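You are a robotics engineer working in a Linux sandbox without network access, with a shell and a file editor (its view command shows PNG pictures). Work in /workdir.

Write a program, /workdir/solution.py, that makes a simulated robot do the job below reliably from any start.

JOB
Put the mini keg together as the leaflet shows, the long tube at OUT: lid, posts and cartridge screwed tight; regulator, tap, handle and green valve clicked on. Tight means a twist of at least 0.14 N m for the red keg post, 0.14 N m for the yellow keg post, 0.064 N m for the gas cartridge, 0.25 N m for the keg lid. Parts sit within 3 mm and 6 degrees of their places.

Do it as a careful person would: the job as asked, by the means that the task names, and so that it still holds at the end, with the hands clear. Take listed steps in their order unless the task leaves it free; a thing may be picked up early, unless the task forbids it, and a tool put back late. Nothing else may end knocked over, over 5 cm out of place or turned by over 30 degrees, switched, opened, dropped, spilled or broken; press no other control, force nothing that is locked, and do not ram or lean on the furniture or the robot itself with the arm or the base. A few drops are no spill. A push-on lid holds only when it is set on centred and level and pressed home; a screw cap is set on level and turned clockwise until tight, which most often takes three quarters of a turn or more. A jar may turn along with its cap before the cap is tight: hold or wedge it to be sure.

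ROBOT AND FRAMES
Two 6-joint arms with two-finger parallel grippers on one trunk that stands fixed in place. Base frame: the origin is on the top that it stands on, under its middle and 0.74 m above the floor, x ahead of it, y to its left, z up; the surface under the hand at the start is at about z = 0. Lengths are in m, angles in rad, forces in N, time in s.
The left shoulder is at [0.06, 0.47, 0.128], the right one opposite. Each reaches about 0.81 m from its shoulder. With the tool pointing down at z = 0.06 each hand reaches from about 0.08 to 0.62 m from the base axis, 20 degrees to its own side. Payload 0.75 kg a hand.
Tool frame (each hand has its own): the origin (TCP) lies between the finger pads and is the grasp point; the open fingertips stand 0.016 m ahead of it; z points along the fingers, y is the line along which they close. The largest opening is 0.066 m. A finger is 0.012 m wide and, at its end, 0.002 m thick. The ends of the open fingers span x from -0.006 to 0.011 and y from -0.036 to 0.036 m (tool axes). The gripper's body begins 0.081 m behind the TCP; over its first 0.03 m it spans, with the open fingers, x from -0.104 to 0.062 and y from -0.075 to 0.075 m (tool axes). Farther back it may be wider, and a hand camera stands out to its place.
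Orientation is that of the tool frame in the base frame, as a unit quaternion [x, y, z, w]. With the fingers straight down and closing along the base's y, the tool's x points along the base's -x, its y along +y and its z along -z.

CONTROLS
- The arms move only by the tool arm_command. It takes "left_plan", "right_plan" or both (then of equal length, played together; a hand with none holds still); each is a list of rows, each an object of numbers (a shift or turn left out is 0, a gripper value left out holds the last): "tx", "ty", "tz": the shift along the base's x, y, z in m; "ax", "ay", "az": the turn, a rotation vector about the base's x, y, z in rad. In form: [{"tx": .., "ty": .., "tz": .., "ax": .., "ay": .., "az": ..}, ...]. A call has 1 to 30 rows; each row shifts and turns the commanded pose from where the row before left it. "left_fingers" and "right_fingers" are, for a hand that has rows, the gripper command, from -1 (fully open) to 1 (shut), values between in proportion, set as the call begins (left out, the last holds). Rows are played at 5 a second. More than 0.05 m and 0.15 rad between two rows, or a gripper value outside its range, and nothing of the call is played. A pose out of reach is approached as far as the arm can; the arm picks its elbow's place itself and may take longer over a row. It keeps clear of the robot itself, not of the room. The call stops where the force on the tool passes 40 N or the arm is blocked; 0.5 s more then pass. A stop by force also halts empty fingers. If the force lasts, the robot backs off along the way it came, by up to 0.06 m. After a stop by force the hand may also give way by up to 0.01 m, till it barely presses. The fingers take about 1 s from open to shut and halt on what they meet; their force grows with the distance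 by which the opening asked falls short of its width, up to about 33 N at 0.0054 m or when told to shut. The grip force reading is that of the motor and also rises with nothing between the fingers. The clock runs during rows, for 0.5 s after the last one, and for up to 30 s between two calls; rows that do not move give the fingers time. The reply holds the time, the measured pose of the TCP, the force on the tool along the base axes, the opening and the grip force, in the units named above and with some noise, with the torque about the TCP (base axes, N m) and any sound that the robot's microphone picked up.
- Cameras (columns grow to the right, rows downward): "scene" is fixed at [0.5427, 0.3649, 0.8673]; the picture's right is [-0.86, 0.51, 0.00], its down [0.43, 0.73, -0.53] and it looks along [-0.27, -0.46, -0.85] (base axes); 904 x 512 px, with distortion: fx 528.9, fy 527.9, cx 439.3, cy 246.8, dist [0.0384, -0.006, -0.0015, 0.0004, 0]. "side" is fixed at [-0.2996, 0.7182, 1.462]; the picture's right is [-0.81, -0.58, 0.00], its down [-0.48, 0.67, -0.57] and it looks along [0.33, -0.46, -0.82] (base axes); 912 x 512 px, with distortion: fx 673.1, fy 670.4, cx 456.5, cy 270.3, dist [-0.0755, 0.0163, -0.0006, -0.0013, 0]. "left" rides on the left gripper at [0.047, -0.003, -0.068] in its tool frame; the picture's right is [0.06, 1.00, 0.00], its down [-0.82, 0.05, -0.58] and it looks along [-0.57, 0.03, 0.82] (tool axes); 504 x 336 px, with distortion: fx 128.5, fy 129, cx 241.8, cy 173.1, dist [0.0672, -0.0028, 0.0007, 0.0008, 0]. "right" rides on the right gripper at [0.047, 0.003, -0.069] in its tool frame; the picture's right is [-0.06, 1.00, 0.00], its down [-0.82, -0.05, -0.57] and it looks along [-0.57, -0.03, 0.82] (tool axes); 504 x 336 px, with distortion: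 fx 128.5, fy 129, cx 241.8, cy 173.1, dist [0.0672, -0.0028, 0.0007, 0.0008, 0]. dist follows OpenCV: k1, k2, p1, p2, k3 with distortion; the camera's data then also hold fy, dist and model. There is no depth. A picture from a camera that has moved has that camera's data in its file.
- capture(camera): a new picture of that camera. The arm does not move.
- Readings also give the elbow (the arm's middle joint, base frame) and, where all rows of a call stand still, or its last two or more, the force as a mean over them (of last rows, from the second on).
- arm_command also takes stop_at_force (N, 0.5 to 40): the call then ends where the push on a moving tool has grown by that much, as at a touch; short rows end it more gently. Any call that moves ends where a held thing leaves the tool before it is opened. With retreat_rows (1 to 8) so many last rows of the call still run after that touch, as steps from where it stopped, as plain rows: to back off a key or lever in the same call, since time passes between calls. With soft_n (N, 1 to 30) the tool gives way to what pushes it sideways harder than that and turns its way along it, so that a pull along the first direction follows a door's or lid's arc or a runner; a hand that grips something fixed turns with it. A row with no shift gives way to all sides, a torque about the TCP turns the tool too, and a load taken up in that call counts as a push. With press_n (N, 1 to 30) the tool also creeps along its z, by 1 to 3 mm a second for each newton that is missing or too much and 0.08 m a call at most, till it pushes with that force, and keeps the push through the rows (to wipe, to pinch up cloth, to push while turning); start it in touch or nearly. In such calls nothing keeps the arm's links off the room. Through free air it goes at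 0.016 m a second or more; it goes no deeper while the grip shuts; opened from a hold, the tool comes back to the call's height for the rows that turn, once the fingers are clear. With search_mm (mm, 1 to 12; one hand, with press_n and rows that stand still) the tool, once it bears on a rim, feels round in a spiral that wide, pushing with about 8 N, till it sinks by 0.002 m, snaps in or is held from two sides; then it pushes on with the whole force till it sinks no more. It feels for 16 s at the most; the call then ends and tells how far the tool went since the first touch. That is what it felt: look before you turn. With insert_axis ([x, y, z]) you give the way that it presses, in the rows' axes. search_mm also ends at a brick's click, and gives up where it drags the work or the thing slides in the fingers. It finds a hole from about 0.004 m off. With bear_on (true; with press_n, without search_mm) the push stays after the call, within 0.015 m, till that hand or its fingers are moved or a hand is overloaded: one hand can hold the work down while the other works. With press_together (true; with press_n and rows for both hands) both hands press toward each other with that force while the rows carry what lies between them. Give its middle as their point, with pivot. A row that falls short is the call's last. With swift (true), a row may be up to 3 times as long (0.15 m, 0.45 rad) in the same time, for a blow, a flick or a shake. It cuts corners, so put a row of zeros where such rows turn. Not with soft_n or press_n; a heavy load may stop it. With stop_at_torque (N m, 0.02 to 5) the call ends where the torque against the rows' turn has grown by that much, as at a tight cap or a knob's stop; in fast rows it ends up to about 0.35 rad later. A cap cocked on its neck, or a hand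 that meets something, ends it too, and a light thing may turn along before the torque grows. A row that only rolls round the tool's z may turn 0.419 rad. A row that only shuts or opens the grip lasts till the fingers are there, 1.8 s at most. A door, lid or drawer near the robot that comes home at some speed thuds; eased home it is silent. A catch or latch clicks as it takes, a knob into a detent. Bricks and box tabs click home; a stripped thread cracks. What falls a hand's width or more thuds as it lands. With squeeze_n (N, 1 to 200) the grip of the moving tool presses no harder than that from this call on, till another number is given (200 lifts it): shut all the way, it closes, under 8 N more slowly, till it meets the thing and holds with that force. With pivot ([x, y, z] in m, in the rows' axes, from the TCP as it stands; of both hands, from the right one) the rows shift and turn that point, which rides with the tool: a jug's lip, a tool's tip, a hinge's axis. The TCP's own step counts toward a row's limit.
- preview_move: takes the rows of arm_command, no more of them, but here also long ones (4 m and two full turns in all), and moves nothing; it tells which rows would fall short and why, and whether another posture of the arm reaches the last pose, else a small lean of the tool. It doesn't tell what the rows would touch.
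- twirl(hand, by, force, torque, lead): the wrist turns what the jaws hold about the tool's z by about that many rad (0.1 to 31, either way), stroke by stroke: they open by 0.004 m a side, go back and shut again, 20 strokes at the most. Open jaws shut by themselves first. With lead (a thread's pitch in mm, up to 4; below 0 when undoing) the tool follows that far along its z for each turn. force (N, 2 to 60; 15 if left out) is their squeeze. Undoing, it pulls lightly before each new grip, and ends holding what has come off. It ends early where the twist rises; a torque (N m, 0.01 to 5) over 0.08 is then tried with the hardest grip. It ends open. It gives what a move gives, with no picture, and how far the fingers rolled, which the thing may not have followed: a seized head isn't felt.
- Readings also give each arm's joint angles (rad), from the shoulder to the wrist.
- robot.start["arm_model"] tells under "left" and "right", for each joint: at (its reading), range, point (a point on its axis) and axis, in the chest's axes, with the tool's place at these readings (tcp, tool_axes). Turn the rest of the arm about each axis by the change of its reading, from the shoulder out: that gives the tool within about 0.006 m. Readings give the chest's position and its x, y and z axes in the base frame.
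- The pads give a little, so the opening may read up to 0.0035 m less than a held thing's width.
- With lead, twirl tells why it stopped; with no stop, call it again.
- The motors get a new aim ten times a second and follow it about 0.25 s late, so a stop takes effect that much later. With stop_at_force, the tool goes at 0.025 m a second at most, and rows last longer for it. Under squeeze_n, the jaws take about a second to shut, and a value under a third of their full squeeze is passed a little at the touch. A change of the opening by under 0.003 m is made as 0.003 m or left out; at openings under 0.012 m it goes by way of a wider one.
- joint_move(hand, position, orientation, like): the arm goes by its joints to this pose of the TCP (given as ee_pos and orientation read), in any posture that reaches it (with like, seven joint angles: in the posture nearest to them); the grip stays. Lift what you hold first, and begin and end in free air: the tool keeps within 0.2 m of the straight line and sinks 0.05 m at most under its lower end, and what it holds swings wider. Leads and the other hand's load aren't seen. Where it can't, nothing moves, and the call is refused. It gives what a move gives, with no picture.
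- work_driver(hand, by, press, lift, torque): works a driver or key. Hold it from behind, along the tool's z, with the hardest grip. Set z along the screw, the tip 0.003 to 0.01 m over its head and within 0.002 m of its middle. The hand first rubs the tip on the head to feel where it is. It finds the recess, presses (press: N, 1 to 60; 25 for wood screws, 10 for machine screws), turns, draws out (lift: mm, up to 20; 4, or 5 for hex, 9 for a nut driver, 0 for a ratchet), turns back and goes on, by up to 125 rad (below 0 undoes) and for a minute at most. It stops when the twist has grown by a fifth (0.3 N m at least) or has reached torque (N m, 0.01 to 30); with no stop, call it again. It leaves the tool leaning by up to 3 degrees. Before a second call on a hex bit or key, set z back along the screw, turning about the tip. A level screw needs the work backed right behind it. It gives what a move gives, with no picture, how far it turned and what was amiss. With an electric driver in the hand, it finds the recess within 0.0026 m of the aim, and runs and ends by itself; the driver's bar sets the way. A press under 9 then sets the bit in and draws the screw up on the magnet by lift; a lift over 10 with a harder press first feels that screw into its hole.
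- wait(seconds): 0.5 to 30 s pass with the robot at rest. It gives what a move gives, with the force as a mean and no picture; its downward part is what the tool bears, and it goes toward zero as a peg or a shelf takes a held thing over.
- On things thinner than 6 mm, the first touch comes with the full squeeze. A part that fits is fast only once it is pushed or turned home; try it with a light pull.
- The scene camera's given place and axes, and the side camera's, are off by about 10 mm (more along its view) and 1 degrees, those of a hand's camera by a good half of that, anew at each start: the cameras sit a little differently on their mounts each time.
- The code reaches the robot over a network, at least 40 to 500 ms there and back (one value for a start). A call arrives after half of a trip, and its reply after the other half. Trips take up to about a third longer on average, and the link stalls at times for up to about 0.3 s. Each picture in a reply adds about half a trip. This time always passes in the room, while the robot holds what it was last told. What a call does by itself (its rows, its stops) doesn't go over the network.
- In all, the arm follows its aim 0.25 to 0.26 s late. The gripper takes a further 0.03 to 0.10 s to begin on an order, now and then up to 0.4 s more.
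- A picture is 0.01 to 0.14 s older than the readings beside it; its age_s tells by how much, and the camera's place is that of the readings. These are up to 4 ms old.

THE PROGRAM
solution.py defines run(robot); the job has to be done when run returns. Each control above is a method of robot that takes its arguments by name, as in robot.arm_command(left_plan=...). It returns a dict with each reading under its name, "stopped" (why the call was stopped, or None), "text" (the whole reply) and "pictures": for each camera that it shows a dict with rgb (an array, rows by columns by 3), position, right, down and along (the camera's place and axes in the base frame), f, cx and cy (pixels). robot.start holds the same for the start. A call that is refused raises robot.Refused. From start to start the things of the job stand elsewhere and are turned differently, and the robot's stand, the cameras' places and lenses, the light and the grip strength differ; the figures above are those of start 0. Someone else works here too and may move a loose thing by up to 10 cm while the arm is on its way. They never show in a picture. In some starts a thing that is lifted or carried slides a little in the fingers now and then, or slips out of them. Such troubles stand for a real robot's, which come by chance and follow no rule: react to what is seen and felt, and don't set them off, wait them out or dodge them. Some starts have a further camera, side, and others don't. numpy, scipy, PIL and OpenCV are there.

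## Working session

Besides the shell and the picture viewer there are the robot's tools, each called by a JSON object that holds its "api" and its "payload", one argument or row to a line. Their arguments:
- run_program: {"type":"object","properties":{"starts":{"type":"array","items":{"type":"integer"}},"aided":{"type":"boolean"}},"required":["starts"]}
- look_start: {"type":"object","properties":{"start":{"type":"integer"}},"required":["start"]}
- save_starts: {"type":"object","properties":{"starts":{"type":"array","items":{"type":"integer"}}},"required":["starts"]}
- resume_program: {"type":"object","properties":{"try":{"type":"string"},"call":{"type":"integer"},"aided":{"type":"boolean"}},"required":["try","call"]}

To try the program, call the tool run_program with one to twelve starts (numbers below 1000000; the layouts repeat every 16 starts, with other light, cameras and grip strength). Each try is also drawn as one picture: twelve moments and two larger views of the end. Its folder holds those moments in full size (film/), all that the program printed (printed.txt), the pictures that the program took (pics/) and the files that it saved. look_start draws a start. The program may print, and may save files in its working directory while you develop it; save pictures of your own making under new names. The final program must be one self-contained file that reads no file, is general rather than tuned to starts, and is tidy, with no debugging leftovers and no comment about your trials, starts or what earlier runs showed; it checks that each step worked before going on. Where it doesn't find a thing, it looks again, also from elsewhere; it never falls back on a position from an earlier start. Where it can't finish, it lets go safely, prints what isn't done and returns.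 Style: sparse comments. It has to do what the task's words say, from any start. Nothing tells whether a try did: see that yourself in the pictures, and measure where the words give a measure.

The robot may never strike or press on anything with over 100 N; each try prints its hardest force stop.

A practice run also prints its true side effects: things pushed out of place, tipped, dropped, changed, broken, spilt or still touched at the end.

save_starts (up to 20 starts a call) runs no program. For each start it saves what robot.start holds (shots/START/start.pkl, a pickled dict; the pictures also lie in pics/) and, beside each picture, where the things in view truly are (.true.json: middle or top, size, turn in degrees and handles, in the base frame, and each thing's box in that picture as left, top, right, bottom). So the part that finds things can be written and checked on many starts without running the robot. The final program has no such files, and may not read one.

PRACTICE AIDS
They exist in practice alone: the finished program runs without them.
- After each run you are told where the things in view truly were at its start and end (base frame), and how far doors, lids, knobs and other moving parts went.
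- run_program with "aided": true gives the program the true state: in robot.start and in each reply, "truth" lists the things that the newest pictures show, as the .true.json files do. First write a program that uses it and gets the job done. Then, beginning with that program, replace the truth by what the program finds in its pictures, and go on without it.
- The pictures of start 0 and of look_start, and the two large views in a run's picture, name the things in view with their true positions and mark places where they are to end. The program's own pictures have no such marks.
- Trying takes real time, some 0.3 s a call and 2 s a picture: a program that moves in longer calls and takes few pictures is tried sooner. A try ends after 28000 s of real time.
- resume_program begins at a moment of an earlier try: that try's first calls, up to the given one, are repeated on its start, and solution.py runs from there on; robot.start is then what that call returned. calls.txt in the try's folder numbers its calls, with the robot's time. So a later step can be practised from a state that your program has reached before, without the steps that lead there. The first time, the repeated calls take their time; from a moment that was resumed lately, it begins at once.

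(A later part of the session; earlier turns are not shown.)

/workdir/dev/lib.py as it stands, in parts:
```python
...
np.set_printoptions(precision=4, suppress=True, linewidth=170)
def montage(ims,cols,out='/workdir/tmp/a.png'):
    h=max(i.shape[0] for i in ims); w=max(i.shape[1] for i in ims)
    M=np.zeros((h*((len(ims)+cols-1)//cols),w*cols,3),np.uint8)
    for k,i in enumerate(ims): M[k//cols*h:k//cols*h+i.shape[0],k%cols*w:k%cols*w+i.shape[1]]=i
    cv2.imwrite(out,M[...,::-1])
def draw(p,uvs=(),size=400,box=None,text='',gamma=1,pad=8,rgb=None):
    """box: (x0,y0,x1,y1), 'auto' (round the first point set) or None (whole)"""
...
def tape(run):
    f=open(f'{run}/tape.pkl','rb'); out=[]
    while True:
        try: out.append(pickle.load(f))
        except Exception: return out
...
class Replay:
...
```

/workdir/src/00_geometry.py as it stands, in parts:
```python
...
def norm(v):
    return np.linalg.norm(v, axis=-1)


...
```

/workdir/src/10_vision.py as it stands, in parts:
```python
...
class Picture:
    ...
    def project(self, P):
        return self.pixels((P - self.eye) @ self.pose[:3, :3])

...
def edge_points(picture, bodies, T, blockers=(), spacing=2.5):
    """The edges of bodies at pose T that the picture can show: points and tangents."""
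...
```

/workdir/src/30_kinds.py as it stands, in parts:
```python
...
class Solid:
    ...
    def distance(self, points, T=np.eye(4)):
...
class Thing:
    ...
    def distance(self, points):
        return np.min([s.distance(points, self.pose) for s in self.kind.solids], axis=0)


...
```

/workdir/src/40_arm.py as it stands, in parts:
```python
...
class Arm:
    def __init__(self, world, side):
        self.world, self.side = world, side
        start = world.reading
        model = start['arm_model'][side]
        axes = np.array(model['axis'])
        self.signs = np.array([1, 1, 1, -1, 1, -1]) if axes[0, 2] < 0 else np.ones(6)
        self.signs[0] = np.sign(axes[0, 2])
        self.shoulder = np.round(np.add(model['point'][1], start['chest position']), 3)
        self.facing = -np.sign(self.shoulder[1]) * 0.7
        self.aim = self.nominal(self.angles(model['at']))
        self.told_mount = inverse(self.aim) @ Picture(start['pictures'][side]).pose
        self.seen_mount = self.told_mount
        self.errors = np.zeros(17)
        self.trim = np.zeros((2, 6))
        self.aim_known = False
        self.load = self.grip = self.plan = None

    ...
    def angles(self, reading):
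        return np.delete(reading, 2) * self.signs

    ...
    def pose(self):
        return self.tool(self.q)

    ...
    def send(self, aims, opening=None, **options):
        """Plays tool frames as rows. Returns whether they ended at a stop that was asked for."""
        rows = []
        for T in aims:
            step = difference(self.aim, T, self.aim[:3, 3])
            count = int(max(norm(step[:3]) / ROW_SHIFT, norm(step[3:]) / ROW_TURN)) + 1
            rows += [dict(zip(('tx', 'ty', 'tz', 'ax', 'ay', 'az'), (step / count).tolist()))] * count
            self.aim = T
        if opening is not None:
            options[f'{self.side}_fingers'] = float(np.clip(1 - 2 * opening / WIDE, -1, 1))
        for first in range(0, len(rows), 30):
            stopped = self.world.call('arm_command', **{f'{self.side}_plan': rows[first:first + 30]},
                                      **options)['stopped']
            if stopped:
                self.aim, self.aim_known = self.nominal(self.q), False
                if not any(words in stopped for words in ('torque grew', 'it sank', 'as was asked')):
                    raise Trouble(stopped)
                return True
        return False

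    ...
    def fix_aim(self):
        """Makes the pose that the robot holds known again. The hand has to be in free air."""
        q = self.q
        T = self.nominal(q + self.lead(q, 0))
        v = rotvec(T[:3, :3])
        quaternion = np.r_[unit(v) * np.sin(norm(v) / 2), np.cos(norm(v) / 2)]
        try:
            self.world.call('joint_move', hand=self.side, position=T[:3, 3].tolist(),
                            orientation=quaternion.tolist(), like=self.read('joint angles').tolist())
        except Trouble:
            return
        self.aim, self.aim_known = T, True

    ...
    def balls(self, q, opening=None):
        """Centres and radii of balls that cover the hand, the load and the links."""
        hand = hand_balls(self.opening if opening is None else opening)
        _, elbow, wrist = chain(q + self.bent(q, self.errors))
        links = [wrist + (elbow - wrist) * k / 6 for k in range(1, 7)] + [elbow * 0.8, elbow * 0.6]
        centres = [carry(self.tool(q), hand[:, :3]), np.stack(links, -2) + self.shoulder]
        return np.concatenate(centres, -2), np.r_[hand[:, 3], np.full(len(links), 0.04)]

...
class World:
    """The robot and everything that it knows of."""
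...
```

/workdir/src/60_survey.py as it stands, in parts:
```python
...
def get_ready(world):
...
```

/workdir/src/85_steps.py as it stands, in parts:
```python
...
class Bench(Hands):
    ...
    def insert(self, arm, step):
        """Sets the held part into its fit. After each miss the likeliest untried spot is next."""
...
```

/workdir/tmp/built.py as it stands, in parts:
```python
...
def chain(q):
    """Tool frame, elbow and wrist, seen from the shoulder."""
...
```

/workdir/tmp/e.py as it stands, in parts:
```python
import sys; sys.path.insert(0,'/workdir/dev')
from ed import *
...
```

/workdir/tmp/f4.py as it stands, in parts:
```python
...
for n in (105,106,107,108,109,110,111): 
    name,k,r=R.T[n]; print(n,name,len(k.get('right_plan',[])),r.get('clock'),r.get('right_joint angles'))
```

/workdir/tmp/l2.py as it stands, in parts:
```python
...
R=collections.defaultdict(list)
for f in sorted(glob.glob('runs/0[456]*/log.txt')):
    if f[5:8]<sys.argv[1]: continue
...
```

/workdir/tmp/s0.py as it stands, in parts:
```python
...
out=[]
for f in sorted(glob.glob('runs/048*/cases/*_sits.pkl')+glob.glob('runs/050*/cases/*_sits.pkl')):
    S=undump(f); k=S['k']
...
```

```bash
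cd /workdir && cat > tmp/k1.py <<'E'
import sys; sys.path.insert(0,'/workdir/dev')
import lib
from lib import *
os.chdir('/workdir/tmp')
R=ROBOT[0]=Replay('/workdir/runs/062_start82')
orig=lib.spot_keg; P=[]
def sk(p):
    f=orig(p); P.append((p,f)); print(R.n,f.score,f.count,f.pose[:3,3],p.eye); return f
lib.spot_keg=sk
w=World(R)
try: get_ready(w)
except Trouble as e: print(e)
keg=w.things[-1]; print(keg.pose[:3,3])
ims=[draw(p,[p.project(edge_points(p,KEG.bodies,f.pose)[0]),p.project(edge_points(p,KEG.bodies,keg.pose)[0])],700) for p,f in P[-2:]]
montage(ims,2)
E
python tmp/k1.py
```

```text
7 0.659922076623931 374 [ 0.3193 -0.0521 -0.0012] [ 0.2832 -0.1945  0.2781]
9 0.6540050046265332 407 [ 0.3354 -0.0583  0.0004] [ 0.2628 -0.1887  0.2619]
11 0.6582449590448316 387 [ 0.332  -0.0595 -0.0014] [ 0.3016 -0.2382  0.2185]
13 0.580046822220358 368 [ 0.3347 -0.0564  0.0013] [ 0.3005 -0.0849  0.2785]
15 0.555712381992813 367 [ 0.3303 -0.0591 -0.0041] [ 0.3666 -0.0293  0.2778]
31 0.3022888647641411 376 [ 0.3117 -0.0671 -0.008 ] [0.3605 0.0969 0.2693]
33 0.34293853099376376 383 [ 0.3151 -0.0597 -0.003 ] [0.3605 0.0969 0.2696]
the keg was not found
[ 0.3337 -0.0564  0.    ]
```

```bash
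cd /workdir && python - <<'E'
import sys; sys.path.insert(0,'/workdir/dev')
from lib import *
T=tape('runs/062_start85')
for n in (1239,1240,1241,1242,1243,1244):
    r=T[n][2]; print(n,[l[:260] for l in r['text'].split('\n') if not l.startswith(('left','right','clock','chest'))],[k for k in r if not k.startswith(('left','right'))])
print(T[0][2]['arm_model']['right']['range'])
import collections,re
C=collections.Counter()
for run in glob.glob('runs/06[02]*')+glob.glob('runs/050*')+glob.glob('runs/048*'):
    for n,(c,k,r) in enumerate(tape(run)):
        if c in('arm_command','joint_move') and 'text' in r:
            for l in r['text'].split('\n'):
                if not l.startswith(('left_','right_','clock','chest')): C[re.sub(r'[-\d.]+','#',l)[:200]]+=1
for l,c in C.most_common(40): print(c,l)
E
```

```text
1239 [] ['stopped', 'text', 'clock', 'chest position', 'chest axes', 'truth', 'pictures']
1240 [] ['stopped', 'text', 'clock', 'chest position', 'chest axes', 'truth', 'pictures']
1241 [] ['stopped', 'text', 'clock', 'chest position', 'chest axes', 'truth', 'pictures']
1242 [] ['stopped', 'text', 'clock', 'chest position', 'chest axes', 'truth', 'pictures']
1243 [] ['stopped', 'text', 'clock', 'chest position', 'chest axes', 'truth', 'pictures']
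1244 [] ['stopped', 'text', 'clock', 'chest position', 'chest axes', 'truth', 'pictures']
[[-3.05433, 3.05433], [-1.81514, 1.22173], [0.0, 0.0], [0.03491, 3.10669], [-3.05433, 3.05433], [-1.8326, 2.19911], [-3.05433, 3.05433]]
12580 right joints allow a turn about the tool's z of: [#, #]
4148 left joints allow a turn about the tool's z of: [#, #]
1673 stops so far: #, the hardest at # N
56 heard: snap
18 stopped in row # (right hand): the torque grew by the amount asked; the commanded pose is now the measured one
13 the right tool went since the first touch: [#, #, #]
9 stopped in row # (right hand): it sank and bears again, or is held from two sides; the commanded pose is now the measured one
7 right hand out of reach, approached as far as the arm can: row # (row #: the arm would meet the robot's body; short by # m and # rad)
4 stopped in row # (right hand): the force on the tool changed by as much as was asked; the commanded pose now lies on the row's line, as far along as the tool got
3 the left tool went since the first touch: [#, #, #]
3 stopped in row # (left hand): it sank and bears again, or is held from two sides; the commanded pose is now the measured one
3 stopped in row # (right hand): the held thing left the tool; the commanded pose is now the measured one
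2 stopped in row # (left hand): the force on the tool passed its limit at # N (the readings are from after the stop); the commanded pose is now the measured one
2 heard: thud
1 stopped in row # (right hand): the force on the tool passed its limit at # N (the readings are from after the stop); the commanded pose is now the measured one
```

View /workdir/tmp/a.png

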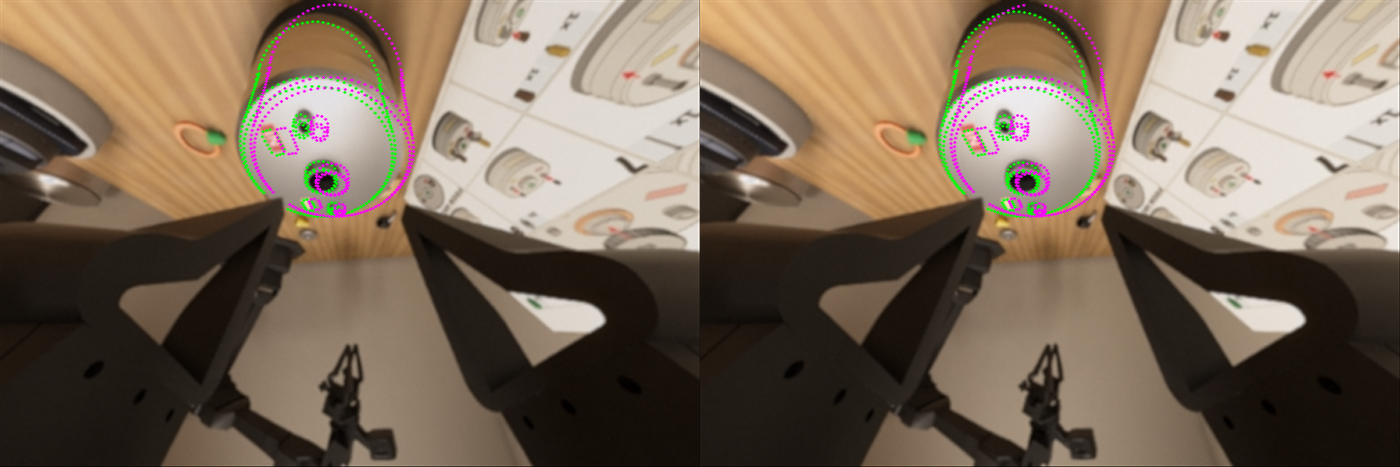

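```bash
cd /workdir && cat > tmp/o1.py <<'E'
import sys; sys.path.insert(0,'/workdir/dev')
from lib import *
for run in sorted(glob.glob('runs/0[3456]*')):
    if not os.path.exists(run+'/tape.pkl'): continue
    T=tape(run)
    for n,(c,k,r) in enumerate(T):
        if c in('arm_command','joint_move') and 'text' in r:
            for l in r['text'].split('\n'):
                if 'out of reach' in l:
                    side=l.split()[0]; print(run[5:],n,len(k.get(side+'_plan',[])),l[55:260],np.round(np.delete(r[side+'_joint angles'],2),2),r[side+'_ee_pos'])
E
python tmp/o1.py | cut -c1-300 | tail -50
```

```text
037_start16 6 10 n: row 9 (row 9: joint 5 at its end (1 is at the shoulder); short by 0.008 m and 0.0 rad) [-1.06  0.52  0.29  0.26  2.18 -0.65] [0.3118, 0.8368, 0.3737]
037_start16 11 10 n: row 1 (row 1: joint 5 at its end (1 is at the shoulder); short by 0.044 m and 0.035 rad) [-1.07  0.55  0.22  0.27  2.21 -0.65] [0.3114, 0.838, 0.3765]
041_start57 111 9 an: row 4 (row 4: the arm would meet the robot's body; short by 0.002 m and 0.07 rad) [ 1.07 -0.21  2.49 -0.36  1.31  2.62] [0.1887, -0.3756, 0.0668]
048_start69 926 4 an: row 1 (row 1: the arm would meet the robot's body; short by 0.004 m and 0.017 rad) [ 0.23 -0.05  2.63  0.71  1.08  0.94] [0.1714, -0.3255, 0.026]
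048_start69 927 2 an: row 1 (row 1: the arm would meet the robot's body; short by 0.005 m and 0.017 rad) [ 0.23 -0.05  2.63  0.71  1.08  0.94] [0.1714, -0.3253, 0.026]
048_start69 928 2 an: row 1 (row 1: the arm would meet the robot's body; short by 0.006 m and 0.017 rad) [ 0.23 -0.05  2.63  0.71  1.08  0.94] [0.1714, -0.3252, 0.026]
050_start73 104 17 an: row 7 (row 7: the arm would meet the robot's body; short by 0.001 m and 0.122 rad) [ 0.74 -0.29  2.5  -0.16  1.23  1.83] [0.1949, -0.3878, 0.0647]
050_start73 107 21 an: row 1 (row 1: the arm would meet the robot's body; short by 0.001 m and 0.052 rad) [ 0.73 -0.29  2.5  -0.15  1.23  1.75] [0.1946, -0.3875, 0.0645]
062_start85 1241 2 an: row 1 (row 1: the arm would meet the robot's body; short by 0.007 m and 0.017 rad) [ 0.23 -0.05  2.63  0.72  1.07  0.94] [0.173, -0.3245, 0.0256]
062_start85 1242 2 an: row 1 (row 1: the arm would meet the robot's body; short by 0.007 m and 0.017 rad) [ 0.23 -0.05  2.63  0.72  1.07  0.94] [0.173, -0.3244, 0.0256]
```

```bash
cd /workdir && cat src/10_vision.py
```

```text
# ---------------------------------------------------------------- pictures and edge models

class Picture:
    def __init__(self, data):
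        self.rgb = data['rgb']
        self.size = np.array(self.rgb.shape[1::-1])
        self.focal = np.array([data['f'], data.get('fy', data['f'])])
        self.centre = np.array([data['cx'], data['cy']])
        self.dist = data.get('dist', np.zeros(5))
        u, _, v = np.linalg.svd(np.array([data['right'], data['down'], data['along']]).T)
        self.pose = frame(u @ v, data['position'])
        self.free = np.ones(self.rgb.shape[:2], np.uint8)
        self.hands, self.loads = [], []

    @property
    def eye(self):
        return self.pose[:3, 3]

    def pixels(self, Q):
        z = np.maximum(Q[..., 2], 1e-4)
        x, y = np.clip(Q[..., 0] / z, -2.6, 2.6), np.clip(Q[..., 1] / z, -2.6, 2.6)
        k1, k2, p1, p2, k3 = self.dist
        r = x * x + y * y
        u = x * k + 2 * p1 * x * y + p2 * (r + 2 * x * x)
        v = y * k + 2 * p2 * x * y + p1 * (r + 2 * y * y)
        return np.stack([u, v], -1) * self.focal + self.centre

    def project(self, P):
        return self.pixels((P - self.eye) @ self.pose[:3, :3])

    def rays(self, uv):
        Q = np.ones(np.shape(uv)[:-1] + (3,))
        Q[..., :2] = (uv - self.centre) / self.focal
        for _ in range(20):
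            Q[..., :2] += 0.7 * (uv - self.pixels(Q)) / self.focal
        return unit(Q @ self.pose[:3, :3].T)

    def on_level(self, uv, z):
        d = self.rays(uv)
        return self.eye + d * ((z - self.eye[2]) / np.minimum(d[..., 2], -1e-3))[..., None]

    def shows(self, uv):
        inside = ((uv > 3) & (uv < self.size - 4)).all(-1)
        return inside & (sample(self.free, uv, cv2.INTER_NEAREST) > 0)

    @functools.lru_cache(8)
    def gradient(self):
        """Slopes of brightness and colour, along u and along v."""
        r, g, b = cv2.split(cv2.GaussianBlur(self.rgb.astype(np.float32), (0, 0), 0.6))
        F = cv2.merge([(r + g + b) / 120, (r - b) / 40, (2 * g - r - b) / 60])
        return cv2.Scharr(F, -1, 1, 0) / 32, cv2.Scharr(F, -1, 0, 1) / 32

    @functools.lru_cache(24)
    def tint(self):
        """Per pixel: log brightness, redness and yellowness, each against the table's wood."""
        r, g, b = cv2.split(np.log(cv2.GaussianBlur(self.rgb.astype(np.float32), (0, 0), 0.5) + 12))
        image = cv2.merge([(r + g + b) / 3, r - g, g - b])
        uv = self.project(grid(np.arange(0.05, 0.6, 0.01), np.arange(-0.6, 0.33, 0.01), [0]))
        wood = sample(image, uv[self.shows(uv)])
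        wood = wood[wood[:, 1] + wood[:, 2] > 0.3]
        return image - np.float32(np.median(wood, 0) if len(wood) > 50 else [4.9, 0.28, 0.4])

    @functools.lru_cache(8)
    def roughness(self):
        """Per pixel, from 0 to 1: how much fine grey pattern lies about it."""
        light, red, yellow = cv2.split(self.tint())
        detail = cv2.GaussianBlur(np.abs(light - cv2.GaussianBlur(light, (0, 0), 1.5)), (0, 0), 1.2)
        return np.float32(ramp(detail, 0.012, 0.05) * ramp(red + yellow, 0.2, -0.1))

    def slope(self, uv, normal, sign=0):
        """Strength of an edge across normal; with sign, only of one that brightens that way."""
        du, dv = (sample(g, uv) for g in self.gradient())
        across = du * normal[..., :1] + dv * normal[..., 1:]
        along = du * normal[..., 1:] - dv * normal[..., :1]
        strength = np.maximum(norm(across) - 0.7 * norm(along), 0)
        return strength * (sign * across[..., 0] >= 0)


def sample(image, uv, mode=cv2.INTER_LINEAR):
    flat = np.asarray(uv, np.float32).reshape(-1, 2)
    count = len(flat)
    flat = np.resize(flat, (count // 512 + 1, 512, 2))
    out = cv2.remap(image, flat, None, mode, borderMode=cv2.BORDER_REPLICATE)
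    return out.reshape((-1,) + image.shape[2:])[:count].reshape(np.shape(uv)[:-1] + image.shape[2:])


class Lathe:
    """A body of revolution. Its profile (r, z in mm) runs up the outside and down any bore.

    The rims listed in soft only show against the background."""

    def __init__(self, profile, colour=None, place=np.eye(4), soft=()):
        self.v = np.array(profile, float) * MM
        self.place, self.colour, self.soft = place, colour, soft
        self.d = np.diff(self.v, axis=0)
        self.n = unit(self.d[:, ::-1] * [1, -1])
        self.middle = carry(place, [0, 0, self.v[:, 1].mean()])

    def outline(self, eye, step):
        """Points, with their tangents, on the rims and contours that face the eye."""
        c = carry(inverse(self.place), eye)
        rho, phi = np.hypot(c[0], c[1]), np.arctan2(c[1], c[0])
        limit = (self.n * self.v[:-1]).sum(1) - self.n[:, 1] * c[2]
        points, tangents = [np.zeros((0, 3))], [np.zeros((0, 3))]
        for i in np.flatnonzero(self.v[:, 0]):
            way = ring(1, int(np.clip(2 * np.pi * self.v[i, 0] / step, 8, 120)))
            a, b = max(i - 1, 0), min(i, len(self.n) - 1)
            fa, fb = (self.n[k, 0] * (way @ c) > limit[k] for k in (a, b))
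            convex = self.n[a, 0] * self.n[b, 1] >= self.n[a, 1] * self.n[b, 0]
            way = way[(fa ^ fb) & convex if i in self.soft else fa | fb if convex else fa & fb]
            points.append(way * self.v[i, 0] + UP * self.v[i, 1])
            tangents.append(way[:, [1, 0, 2]] * [-1, 1, 0])
        for i in range(len(self.n)):
            count = int(norm(self.d[i]) / step + 0.3)
            if not count or abs(limit[i]) >= self.n[i, 0] * rho:
                continue
            rz = self.v[i] + self.d[i] * (np.arange(count)[:, None] + 0.5) / count
            for a in phi + np.array([1, -1]) * np.arccos(limit[i] / (self.n[i, 0] * rho)):
                plane = np.array([[np.cos(a), np.sin(a), 0], UP])
                points.append(rz @ plane)
                tangents.append(np.tile(unit(self.d[i]) @ plane, (count, 1)))
        return carry(self.place, np.vstack(points)), np.vstack(tangents) @ self.place[:3, :3].T

    def surface(self, step):
        """Evenly spread points of the outer faces, with their normals."""
        points, normals = [], []
        for v, d, n in zip(self.v, self.d, self.n):
            count = int(norm(d) / step) + 1 if n[0] > -0.1 else 0
            for r, z in v + d * (np.arange(count)[:, None] + 0.5) / max(count, 1):
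                way = ring(1, int(2 * np.pi * r * norm(d) / count / step ** 2) + 2)
                points.append(way * r + UP * z)
                normals.append(way * n[0] + UP * n[1])
        return carry(self.place, np.vstack(points)), np.vstack(normals) @ self.place[:3, :3].T

    def corners(self, count=12):
        return carry(self.place, np.vstack([ring(r, count, z) for r, z in self.v if r > 0]))

    def hit(self, eye, rays):
        """How far each ray gets before it meets the body."""
        c, d = carry(inverse(self.place), eye), rays @ self.place[:3, :3]
        (r0, z0), (dr, dz) = self.v[:-1].T, self.d.T
        flat = np.abs(dz) < 1e-7
        k = np.where(flat, 0, dr / np.where(flat, 1, dz))
        dd, cd, cc = (d[:, :2] ** 2).sum(1)[:, None], (d[:, :2] @ c[:2])[:, None], c[:2] @ c[:2]
        e, g = r0 + k * (c[2] - z0), k * d[:, 2:]
        with np.errstate(all='ignore'):
            t = (z0 - c[2]) / d[:, 2:]
            u = (np.sqrt(cc + 2 * t * cd + t * t * dd) - r0) / dr
            best = np.where(flat & (t > 0) & (u >= 0) & (u <= 1), t, np.inf)
            A, B = dd - g * g, cd - e * g
            root = np.sqrt(B * B - A * (cc - e * e))
            for t in ((-B - root) / A, (-B + root) / A):
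                u = (c[2] + t * d[:, 2:] - z0) / dz
                best = np.where(~flat & (t > 0) & (u >= 0) & (u <= 1) & (t < best), t, best)
        return best.min(1)


class Lines:
    """Straight edges between corners (mm); they hide nothing."""

    def __init__(self, corners, closed=True):
        self.v = np.array(list(corners) + list(corners[:1] if closed else []), float) * MM
        self.middle = self.v.mean(0)

    def outline(self, eye, step):
        points, tangents = [], []
        for a, b in zip(self.v, self.v[1:]):
            count = int(np.clip(norm(b - a) / step, 2, 40))
            points.append(a + (b - a) * np.arange(1, count + 1)[:, None] / (count + 1))
            tangents.append(np.tile(unit(b - a), (count, 1)))
        return np.vstack(points), np.vstack(tangents)

    def hit(self, eye, rays):
        return np.full(len(rays), np.inf)


class Hull:
    """The convex body round some points, grown by a margin."""

    def __init__(self, points, margin=0.):
        planes = np.unique(ConvexHull(points).equations.round(6), axis=0)
        self.normals, self.offsets = planes[:, :3], margin - planes[:, 3]

    def hit(self, eye, rays):
        slope = rays @ self.normals.T
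        with np.errstate(all='ignore'):
            t = (self.offsets - self.normals @ eye) / slope
        near, far = np.where(slope < 0, t, -np.inf).max(1), np.where(slope >= 0, t, np.inf).min(1)
        return np.where((near < far) & (near > 0), near, np.inf)


class Block(Hull):
    """A box that stands on z = 0 (sizes in mm); the edges of its top are what shows."""

    def __init__(self, x, y, z):
        super().__init__(grid([-x / 2, x / 2], [-y / 2, y / 2], [0, z]) * MM)
        top = rectangle(0, 0, z, x / 2, y / 2)
        self.middle, self.outline = top.middle, top.outline


class Sheet(Hull):
    """A flat sheet with four corners (mm); all its edges show but the last."""

    def __init__(self, corners):
        lines = Lines(corners, closed=False)
        super().__init__(np.vstack([lines.v, lines.v + [0.2 * MM, 0, 0]]))
        self.middle, self.outline = lines.middle, lines.outline


def rectangle(x, y, z, half_x, half_y):
    return Lines([(x + a * half_x, y + b * half_y, z) for a, b in ((-1, -1), (1, -1), (1, 1), (-1, 1))])


def hidden(eye, points, blockers):
    """Which points lie behind one of the (bodies, pose) pairs."""
    out = np.zeros(len(points), bool)
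    for bodies, T in blockers:
        back = inverse(T)
        origin = carry(back, eye)
        way = carry(back, points) - origin
        for body in bodies:
            out |= body.hit(origin, unit(way)) < norm(way) - 0.6 * MM
    return out


def edge_points(picture, bodies, T, blockers=(), spacing=2.5):
    """The edges of bodies at pose T that the picture can show: points and tangents."""
    eye = carry(inverse(T), picture.eye)
    found = [b.outline(eye, spacing * max(norm(eye - b.middle), 0.03) / picture.focal[0])
             for b in bodies]
    P = carry(T, np.vstack([p for p, _ in found]))
    t = np.vstack([t for _, t in found]) @ T[:3, :3].T
    keep = picture.shows(picture.project(P))
    P, t = P[keep], t[keep]
    keep = ~hidden(picture.eye, P, [(bodies, T), *blockers, *picture.hands])
    return P[keep], t[keep]


def edge_normals(picture, P, t):
    uv = picture.project(P)
    way = unit(picture.project(P + 1e-4 * t) - uv)
    return uv, way[..., ::-1] * [-1, 1]


def nearest_edges(picture, uv, normal, reach, sign=0):
    """For each point, the offset in pixels to the likeliest edge along its normal, and its strength."""
    s = span(reach + 0.5, 0.5)
    g = picture.slope(uv[:, None] + s[:, None] * normal[:, None], normal[:, None], sign)
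    left, mid, right = g[:, :-2], g[:, 1:-1], g[:, 2:]
    peaks = np.where((mid >= left) & (mid > right), mid, 0)
    k = (np.sqrt(peaks) * np.exp(-(s[1:-1] / reach) ** 2)).argmax(1)
    at = np.arange(len(k)), k
    bend = np.minimum(left[at] - 2 * mid[at] + right[at], -1e-9)
    return s[k + 1] + 0.5 * np.clip(0.5 * (left[at] - right[at]) / bend, -0.5, 0.5), peaks[at]


class Match:
    """Model edges set against those of one picture, as a linear problem in the model's pose."""

    def __init__(self, picture, P, t, about, reach, sign=0):
        self.uv, normal = edge_normals(picture, P, t)
        self.offset, strength = nearest_edges(picture, self.uv, normal, reach, sign)
        self.trust = np.clip(strength / 0.2, 0, 1) ** 2
        self.reach = reach
        pull = np.stack([((picture.project(P + 1e-5 * e) - self.uv) * normal).sum(1) / 1e-5
                         for e in np.eye(3)], 1)
        self.J = np.hstack([pull, np.cross(P - about, pull)])

    def equations(self, step, slack):
        """Normal equations; slack is how far the camera may be off its place (m, rad)."""
        miss = self.offset - self.J @ step
        weight = self.trust / (1 + (miss / (0.3 * self.reach)) ** 2)
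        H, b = self.J.T @ (self.J * weight[:, None]), self.J.T @ (weight * self.offset)
        ease = np.linalg.inv(np.eye(6) + H * np.repeat(slack, 3) ** 2)
        return ease @ H, ease @ b

    def support(self, step):
        return self.trust * np.exp(-((self.offset - self.J @ step) / 0.8) ** 2)


class Fit:
    """A pose fitted to edges in one or more pictures.

    edges(picture, T) gives the model's edge points; doubt (6 deviations along axes) is how far
    the pose may stray from T while it turns about the model's point pivot."""

    def __init__(self, pictures, edges, T, pivot, doubt, reaches=(4, 3, 2, 1.5), axes=np.eye(3),
                 slack=(0, 0), sign=0, start=None):
        basis = np.kron(np.eye(2), axes)
        prior = basis @ np.diag(1 / np.square(doubt)) @ basis.T
        self.pose = T if start is None else start
        for reach in reaches:
            about = carry(self.pose, pivot)
            matches = [Match(p, *edges(p, self.pose), about, reach, sign) for p in pictures]
            home, step = difference(self.pose, T, about), np.zeros(6)
            for _ in range(5):
                self.H, b = (sum(e) for e in zip(*(m.equations(step, slack) for m in matches)))
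                step = np.linalg.solve(self.H + prior, b + prior @ home)
            self.pose = nudged(self.pose, step, about)
        self.about = carry(self.pose, pivot)
        self.alone = nudged(self.pose, np.linalg.solve(self.H + prior / 100, b - self.H @ step),
                            self.about)
        self.spread = np.sqrt(np.diag(np.linalg.inv(self.H + prior)))
        support = np.concatenate([m.support(step) for m in matches])
        self.count = len(support)
        self.score = support.sum() / (self.count + 5)


def likeliest(pictures, edges, T, moves, count=3, sign=0):
    """Of the poses moves @ T, those that bring the most edges onto edges in the pictures."""
    score = np.zeros(len(moves))
    for picture in pictures:
        P, t = edges(picture, T)
        uv, normal = edge_normals(picture, carry(moves, P), t @ np.swapaxes(moves[:, :3, :3], 1, 2))
        score += (np.minimum(picture.slope(uv, normal, sign), 0.3) * picture.shows(uv)).sum(1)
    return moves[np.argsort(-score)[:count]] @ T
```

```bash
cd /workdir && cat > tmp/o2.py <<'E'
import sys; sys.path.insert(0,'/workdir/dev')
from lib import *
R=Replay('/workdir/runs/062_start85'); w=World(R); arm=w.arms[0]
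def rep(qr):
    q=arm.angles(np.insert(qr,2,0)); c,r=arm.balls(q,0.04); foot=arm.shoulder*[1,1,0]
    d=np.array([s.distance(c,np.eye(4))-r for s in w.things[0].kind.solids[4:6]])
    out=[]
    for k in range(2):
        j=d[k].argmin(); out.append(f'{d[k,j]*1e3:.0f} ball{j-len(c)} r{norm((c[j]-foot)[:2])*1e3-r[j]*1e3:.0f} z{c[j,2]*1e3:.0f} az{np.degrees(np.arctan2(*(c[j]-foot)[1::-1])):.0f}')
    # distance of hand balls to upper arm
    _,el,wr=chain(q); seg=np.linspace(0,1,30)[:,None]*el+arm.shoulder
    dd=(norm(c[:-8,None]-seg)-r[:-8,None]); j=dd.min(1).argmin()
    return d.min(),out,f'upper {dd.min()*1e3:.0f} ball{j-len(c)}'
for qr in ([1.07,-0.21,2.49,-0.36,1.31,2.62],[0.23,-0.05,2.63,0.71,1.08,0.94],[0.74,-0.29,2.5,-0.16,1.23,1.83],[0.73,-0.29,2.5,-0.15,1.23,1.75]): print(rep(np.array(qr))[1:])
print(len(arm.balls(arm.q)[1]),len(BODY_BALLS))
L=[]
for run in sorted(glob.glob('runs/0[456]*')):
    if not os.path.exists(run+'/tape.pkl'): continue
    for c,k,r in tape(run)[1::2]:
        if 'right_plan' in k and 'right_joint angles' in r and r['right_joint angles'][3]>2.35 and 'out of reach' not in r['text']:
            qr=np.delete(r['right_joint angles'],2); L.append((rep(qr),qr))
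L.sort(key=lambda x:x[0][0]); print(len(L))
last=None
for x,qr in L[:60]:
    if last is None or np.abs(qr-last).max()>0.1: print(x[1:],qr)
    last=qr
E
python tmp/o2.py | cut -c1-220
```

```text
(['39 ball-36 r140 z49 az40', '55 ball-62 r120 z126 az48'], 'upper 120 ball-62')
(['34 ball-64 r140 z41 az50', '41 ball-28 r106 z112 az36'], 'upper 107 ball-28')
(['37 ball-36 r132 z53 az34', '45 ball-28 r107 z170 az41'], 'upper 111 ball-28')
(['37 ball-36 r131 z54 az34', '45 ball-28 r107 z171 az39'], 'upper 110 ball-28')
124 20
319
(['22 ball-33 r133 z31 az21', '62 ball-30 r127 z73 az11'], 'upper 134 ball-28') [-0.106  0.044  2.522  0.463  1.152  0.41 ]
(['23 ball-111 r133 z32 az64', '45 ball-22 r110 z88 az77'], 'upper 116 ball-22') [ 1.513  0.047  2.588 -0.654  1.131 -0.473]
(['25 ball-34 r136 z29 az22', '63 ball-30 r128 z80 az9'], 'upper 134 ball-28') [-0.134  0.019  2.513  0.456  1.182  0.419]
(['26 ball-97 r137 z25 az31', '30 ball-22 r95 z113 az33'], 'upper 96 ball-22') [ 0.557 -0.295  2.674 -0.019  0.801 -1.503]
(['27 ball-112 r138 z31 az60', '49 ball-22 r114 z95 az79'], 'upper 118 ball-22') [ 1.532  0.033  2.567 -0.623  1.173 -0.489]
(['27 ball-96 r135 z36 az32', '32 ball-22 r97 z112 az33'], 'upper 98 ball-22') [ 0.564 -0.293  2.674 -0.026  0.785 -1.492]
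(['29 ball-36 r139 z33 az28', '61 ball-30 r126 z96 az11'], 'upper 129 ball-28') [-0.105 -0.047  2.508  0.449  1.241  0.459]
(['29 ball-112 r139 z32 az60', '51 ball-22 r116 z97 az80'], 'upper 119 ball-22') [ 1.534  0.031  2.559 -0.618  1.18  -0.492]
(['51 ball-84 r152 z53 az38', '30 ball-22 r95 z155 az17'], 'upper 98 ball-22') [ 0.113 -0.379  2.595  0.499  1.171 -2.26 ]
(['30 ball-97 r140 z35 az31', '31 ball-22 r96 z122 az33'], 'upper 96 ball-22') [ 0.564 -0.333  2.658 -0.026  0.843 -1.494]
(['34 ball-64 r138 z43 az49', '41 ball-28 r106 z114 az35'], 'upper 107 ball-28') [ 0.229 -0.052  2.623  0.688  1.093  0.956]
(['56 ball-36 r155 z57 az62', '37 ball-28 r101 z158 az83'], 'upper 104 ball-28') [ 1.653 -0.339  2.566 -0.517  1.208  2.262]
(['37 ball-113 r145 z39 az60', '58 ball-22 r123 z110 az84'], 'upper 124 ball-22') [ 1.569 -0.002  2.52  -0.572  1.248 -0.506]
(['70 ball-11 r109 z109 az82', '38 ball-9 r103 z131 az85'], 'upper 103 ball-9') [ 1.297 -0.367  2.658 -0.424  0.578 -2.225]
(['39 ball-11 r119 z73 az82', '47 ball-9 r112 z95 az85'], 'upper 116 ball-9') [ 1.321 -0.215  2.691 -0.681  0.403 -1.943]
(['39 ball-65 r150 z31 az39', '43 ball-12 r108 z144 az16'], 'upper 107 ball-12') [ 0.691 -0.145  2.543 -0.147  0.979  2.691]
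(['39 ball-113 r141 z48 az53', '45 ball-22 r110 z119 az77'], 'upper 111 ball-22') [ 1.522 -0.072  2.564 -0.616  1.25  -0.56 ]
(['42 ball-68 r153 z28 az36', '44 ball-12 r107 z167 az16'], 'upper 107 ball-12') [ 0.689 -0.223  2.517 -0.136  1.086  2.663]
(['71 ball-11 r113 z109 az85', '43 ball-9 r108 z132 az88'], 'upper 108 ball-9') [ 1.339 -0.363  2.649 -0.456  0.595 -2.145]
(['43 ball-66 r154 z29 az39', '44 ball-12 r109 z153 az17'], 'upper 109 ball-12') [ 0.696 -0.169  2.524 -0.134  1.023  2.679]
(['43 ball-11 r117 z79 az79', '45 ball-9 r110 z101 az82'], 'upper 113 ball-9') [ 1.267 -0.227  2.679 -0.559  0.424 -2.094]
(['45 ball-68 r143 z54 az38', '74 ball-12 r123 z203 az32'], 'upper 117 ball-12') [ 0.915 -0.115  2.402 -0.258  1.36   2.803]
(['68 ball-36 r161 z69 az57', '45 ball-28 r103 z179 az62'], 'upper 112 ball-28') [ 1.281 -0.471  2.538 -0.298  1.119  1.772]
(['46 ball-11 r121 z79 az83', '50 ball-9 r115 z102 az85'], 'upper 118 ball-9') [ 1.309 -0.213  2.665 -0.569  0.443 -2.044]
(['56 ball-11 r118 z92 az83', '47 ball-9 r112 z115 az86'], 'upper 113 ball-9') [ 1.319 -0.281  2.66  -0.52   0.51  -2.089]
(['49 ball-36 r152 z50 az20', '71 ball-18 r136 z148 az31'], 'upper 137 ball-18') [ 0.358 -0.244  2.457  0.077  1.197  0.342]
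(['135 ball-84 r115 z157 az-7', '51 ball-84 r115 z157 az-7'], 'upper 119 ball-84') [-0.197 -0.744  2.37  -0.026  1.545 -0.513]
(['71 ball-34 r168 z66 az67', '54 ball-28 r118 z154 az83'], 'upper 120 ball-28') [ 1.679 -0.264  2.529 -0.576  1.175  2.236]
(['84 ball-80 r174 z80 az3', '57 ball-22 r122 z152 az5'], 'upper 124 ball-22') [-0.435 -0.504  2.695  0.648  0.803 -1.583]
(['76 ball-92 r175 z66 az60', '57 ball-18 r121 z158 az52'], 'upper 125 ball-18') [ 0.955 -0.449  2.515 -0.012  1.087 -0.087]
(['60 ball-84 r165 z49 az24', '57 ball-22 r122 z148 az2'], 'upper 123 ball-22') [-0.073 -0.22   2.505  0.497  1.211 -2.367]
(['70 ball-65 r166 z67 az46', '58 ball-28 r123 z145 az30'], 'upper 122 ball-28') [ 0.206 -0.148  2.532  0.661  1.196  0.991]
(['59 ball-81 r171 z28 az34', '102 ball-79 r167 z55 az40'], 'upper 174 ball-22') [ 0.916  0.129  2.377 -0.419  1.164 -0.452]
(['93 ball-11 r129 z127 az96', '59 ball-9 r124 z149 az99'], 'upper 126 ball-9') [ 1.497 -0.368  2.578 -0.447  0.71  -2.058]
(['60 ball-81 r172 z27 az34', '103 ball-78 r168 z70 az42'], 'upper 174 ball-22') [ 0.923  0.131  2.377 -0.424  1.161 -0.449]
(['87 ball-18 r129 z119 az32', '64 ball-18 r129 z119 az32'], 'upper 129 ball-18') [ 0.532 -0.501  2.665 -0.054  0.698  0.213]
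(['76 ball-80 r174 z66 az20', '64 ball-22 r129 z138 az13'], 'upper 129 ball-22') [-0.047 -0.234  2.548  0.616  1.019 -2.173]
```

```bash
cd /workdir && cat src/70_plan.py
```

```text
# ---------------------------------------------------------------- choosing grasps

HEADINGS = np.arange(24) * 15 * DEG
LEANS = np.arange(-23, 25) * 7.5 * DEG
DEPTHS = np.array([13.5, 11., 8.]) * MM
PAD = np.array([(TIP[0] / MM + x, 0.2 + 0.097 * (16 - z), z) for z in np.arange(16, -30, -1.6)
                for x in np.linspace(min(-6, 0.36 * z - 10.3), max(6, 8.2 - 0.2 * z), 9)]) * MM
BACK_OFF, PLAY, RELEASE = 0.028, 0.014, 0.008


class Grasps:
    """All ways to hold a kind of part, by grip, heading, lean and depth.

    The last grip takes the part by its two ends, which only serves to move it on the table."""

    def __init__(self, kind):
        grips = np.array(kind.grips + [Grip(kind.height / 2 / MM, kind.height / MM, cost=1)])
        index = grid(*(np.arange(len(a)) for a in (grips, HEADINGS, LEANS, DEPTHS)))
        self.shape = tuple(index.max(0) + 1)
        height, self.width, aside, deeper = grips[index[:, 0], :4].T * MM
        heading, self.lean, depth = HEADINGS[index[:, 1]], LEANS[index[:, 2]], DEPTHS[index[:, 3]]
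        self.cost = grips[index[:, 0], 4] + 0.5 * ramp(depth, DEPTHS[-1], DEPTHS[0])
        self.depth = depth - deeper  # dev
        self.by_ends = index[:, 0] == len(kind.grips)
        self.point = np.stack([aside * np.sin(heading), -aside * np.cos(heading), height], 1)
        self.axes = turn(X, self.by_ends * np.pi / 2) @ turn(Z, heading)
        self.tool = (frame(self.axes, self.point) @ tool_frame(np.zeros(3), 0., self.lean)
                     @ shift(-TIP[0], 0, deeper - depth))
        self.fits = ~self.by_ends | (np.abs(np.sin(heading)) < 0.01) & kind.round & (0.02 < kind.height < 0.056)
        part = Thing(kind, np.eye(4))
        for width in np.unique(self.width[self.fits]):
            own = self.fits & (self.width == width)
            tools = self.tool[own]
            gaps = part.distance(carry(tools, both_fingers(PAD, width))).reshape(len(tools), 2, -1).min(2)
            clear = (part.distance(carry(tools, BODY_BALLS[:, :3])) > BODY_BALLS[:, 3]).all(1)
            self.fits[own] = ((gaps > -0.3 * MM) & (gaps < 1.2 * MM)).all(1) & clear


@functools.lru_cache(None)
def grasps_of(kind):
    return Grasps(kind)


def posture_cost(arm, q):
    """Grows near the ends of the joints' ranges, with the arm stretched and the forearm rolled."""
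    q = q - arm.facing * np.eye(6)[0]
    return (3 * ramp(np.minimum(q - JOINT_LOW, JOINT_HIGH - q).min(-1), 0.25, 0) ** 2
            + 2 * ramp(q[..., 2], 1.1, 0.45) ** 2 + 0.3 * np.abs(q[..., 3]))


def access_cost(arm, tools, widths, play, ways, ignore):
    """How awkward it is to work at these frames, with the fingers from widths to play wider.

    The hand also has to shift by each of the ways."""
    q = arm.solve(np.array([tools] + [frame(p=way) @ tools for way in ways]))
    cost = np.where(arm.reaches(q).all(0), posture_cost(arm, q).max(0), np.inf)
    ignore = [*ignore, arm.world.other(arm)]
    tips = np.flatnonzero(norm(hand_balls(0)[:, :3] - TIP) < 0.02)
    for width in np.unique(widths):
        own = np.flatnonzero(np.isfinite(cost) & (widths == width))
        if len(own):
            centres, radii = arm.balls(q[:, own], min(width + play, WIDE))
            ends = np.concatenate([centres[:, :, tips], arm.balls(q[:1, own], width)[0][:, :, tips]])
            near = arm.world.room(ends, radii[tips], arm, ignore).min(0)
            far = arm.world.room(np.delete(centres, tips, 2), np.delete(radii, tips), arm, ignore).min(0)
            cost[own] += np.where((near > -MM) & (far > MM),
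                                  8 * ramp(near, 2.5 * MM, -MM) ** 2 + 6 * ramp(far, 14 * MM, 0) ** 2, np.inf)
    return cost


def grounded(world, part):
    """The part's pose with the error in its height taken out, and how far it must rise to be free."""
    low = carry(part.pose, part.kind.skin)[:, 2].min()
    for thing in world.things:
        for hole in carry(thing.pose, thing.kind.holes):
            if norm(hole - part.pose[:3, 3]) < 0.008:
                return shift(z=hole[2] - low) @ part.pose, thing.middle[2] - hole[2] + 0.012
    level = min((0, DECK * MM, LID_TOP * MM), key=lambda level: abs(level - low))
    return shift(z=(level - low) * (abs(level - low) < 0.01)) @ part.pose, 0.03 if level else 0.015


def play_at(arm, part, tools, widths, rise):
    """The costs of taking a part at these frames, and the fingers' play: less if it lies hemmed in."""
    ways = [-BACK_OFF * tools[:, :3, 2], UP * rise]
    wide = access_cost(arm, tools, widths, PLAY, ways, [part])
    if wide.min(initial=np.inf) > 3:
        narrow = access_cost(arm, tools, widths, RELEASE, ways, [part]) + 1.5
        if narrow.min(initial=np.inf) < wide.min(initial=np.inf):
            return narrow, RELEASE
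    return wide, PLAY


def pick_costs(arm, part):
    grasps = grasps_of(part.kind)
    pose, rise = grounded(arm.world, part)
    tools = pose @ grasps.tool
    cost = np.full(len(tools), np.inf)
    own = grasps.fits & (tools[:, 2, 2] < -0.15) & (np.abs(tools[:, 2, 1]) < 0.55)
    cost[own] = (play_at(arm, part, tools[own], grasps.width[own], rise)[0]
                 + grasps.cost[own] + 4 * np.abs(tools[own, 2, 1]))
    for failed in arm.world.tried:
        alike = ramp((tools[:, :3, :3] * failed[:3, :3]).sum((1, 2)), 2.3, 3)
        cost += 2 * alike * (norm(tools[:, :3, 3] - failed[:3, 3]) < 0.04)
    return cost.reshape(grasps.shape)


def place_costs(arm, kind, seat, rise, play, ignore):
    """By the hand's heading at the seat.

    Leaning a little to the camera's side shows the seat best; a level hand or a stretched arm
    misses a fine fit."""
    grasps = grasps_of(kind)
    own = ~grasps.by_ends & (np.abs(grasps.lean) < 91 * DEG)
    tools, cost = seat @ grasps.tool[own], np.full(len(own), np.inf)
    ways = [-BACK_OFF * tools[:, :3, 2], UP * rise]
    foot = carry(inverse(grasps.tool[own] @ arm.mount()), np.zeros(3))
    stretch = ramp(np.nan_to_num(arm.solve(tools)[:, 2]), 1.4, 0.7)
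    cost[own] = (access_cost(arm, tools, grasps.width[own], RELEASE, ways, ignore)
                 + 1.5 * (grasps.lean[own] - 0.2) ** 2 + 8 * ramp(-foot[:, 1] / foot[:, 2], 0.7, 1.2) ** 2
                 + 6 * MM / play * stretch ** 2 + 4 * ramp(np.abs(grasps.lean[own]), 70 * DEG, 90 * DEG))
    return cost.reshape(grasps.shape)


class Plan:
    """One of a kind's grasps, for an arm; yaw is how the part will be turned at its seat."""

    def __init__(self, arm, kind, index, cost, yaw=0.):
        grasps = grasps_of(kind)
        k = np.ravel_multi_index(index, grasps.shape)
        self.arm, self.cost, self.yaw = arm, cost, yaw
        self.tool, self.point, self.lean = grasps.tool[k], grasps.point[k], grasps.lean[k]
        self.width, self.axes = grasps.width[k], grasps.axes[k]
        self.depth = grasps.depth[k]  # dev
        self.opening = min(self.width + PLAY, WIDE)


def cheapest(plans):
    return min(plans, key=lambda plan: plan.cost)


def best_grasp(arm, kind, costs):
    return Plan(arm, kind, np.unravel_index(costs.argmin(), costs.shape), costs.min())


def best_transfer(arm, kind, pick, place, yaw_cost):
    steps = np.arange(len(HEADINGS))
    total = pick[:, :, None] + place[:, None] + yaw_cost[steps - steps[:, None]][..., None, None]
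    grip, taken, put, lean, depth = np.unravel_index(total.argmin(), total.shape)
    return Plan(arm, kind, (grip, taken, lean, depth), total.min(), HEADINGS[put - taken])


def free_spots(world, part, count=2):
    """For each arm, roomy places on the table that it reaches with ease."""
    xs, ys = np.arange(0.14, 0.5, 0.01), np.arange(-0.5, 0.24, 0.01)
    cells = grid(xs, ys, [0.01]).reshape(len(xs), -1, 3)
    room = np.min([thing.distance(cells) for thing in world.things if thing is not part], axis=0)
    spots = []
    for arm in world.arms:
        ease = np.minimum(room, 0.11) - 0.3 * np.abs(norm((cells - arm.shoulder)[..., :2]) - 0.38)
        spots += [cells[k] * [1, 1, 0] for k in peaks(ease, count, 8) if room[k] > 0.035]
    return spots


def on_table(kind, T):
    """The pose T moved to stand on the table at the origin."""
    return shift(*-carry(T, kind.middle)[:2], -carry(T, kind.skin)[:, 2].min()) @ T


def table_poses(world, part, lying):
    """Free places to stand a part on, and to lay it in the way of one pose."""
    kind = part.kind
    rests = [np.eye(4)] if lying[2, 2] > 0.95 else [on_table(kind, lying), np.eye(4)][:1 + int(kind.stands)]
    return [frame(p=spot) @ spin(yaw) @ rest for spot in free_spots(world, part) for rest in rests
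            for yaw in ([0] if kind.round and rest[2, 2] > 0.95 else HEADINGS[::3])]


def way_round(world, part, picks, places, yaw_cost):
    """Total cost, grasp and new pose for first moving a part to where it is better taken from."""
    start, kind, ways = part.pose, part.kind, [(np.inf, None, None)]
    for part.pose in table_poses(world, part, kind.rests[0] if start[2, 2] < -0.7 else start):
        again = {arm: pick_costs(arm, part) for arm in world.arms}
        first = cheapest(best_grasp(arm, kind, picks[arm] + again[arm]) for arm in again)
        second = cheapest(best_transfer(arm, kind, again[arm], places[arm], yaw_cost) for arm in again)
        ways.append((first.cost + min(second.cost, 40), first, part.pose))
    part.pose = start
    return min(ways, key=lambda way: way[0])


def best_stroke(arm, part, height, width):
    """A grasp for screwing a part in, at the start of the longest arc that the hand can turn."""
    best = Plan(arm, part.kind, (0, 0, 0, 0), np.inf)
    best.width, best.opening, best.point = width, min(width + PLAY, WIDE), UP * height
    for lean in span(25, 5) * DEG:
        tools = tool_frame(best.point, HEADINGS, lean) @ shift(z=-DEPTHS[1])
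        costs = np.tile(access_cost(arm, part.pose @ tools, np.full(len(tools), width), PLAY,
                                    [UP * 0.012, UP * -0.003], [part]), 2)
        for last, count in itertools.product(range(len(tools)), range(3, len(tools))):
            cost = costs[last:last + count].max() + 30 / count + 8 * abs(lean)
            if cost < best.cost:
                best.cost, best.lean, best.arc = cost, lean, HEADINGS[count - 1]
                best.tool = tools[(last + count - 1) % len(tools)]
    return best
```

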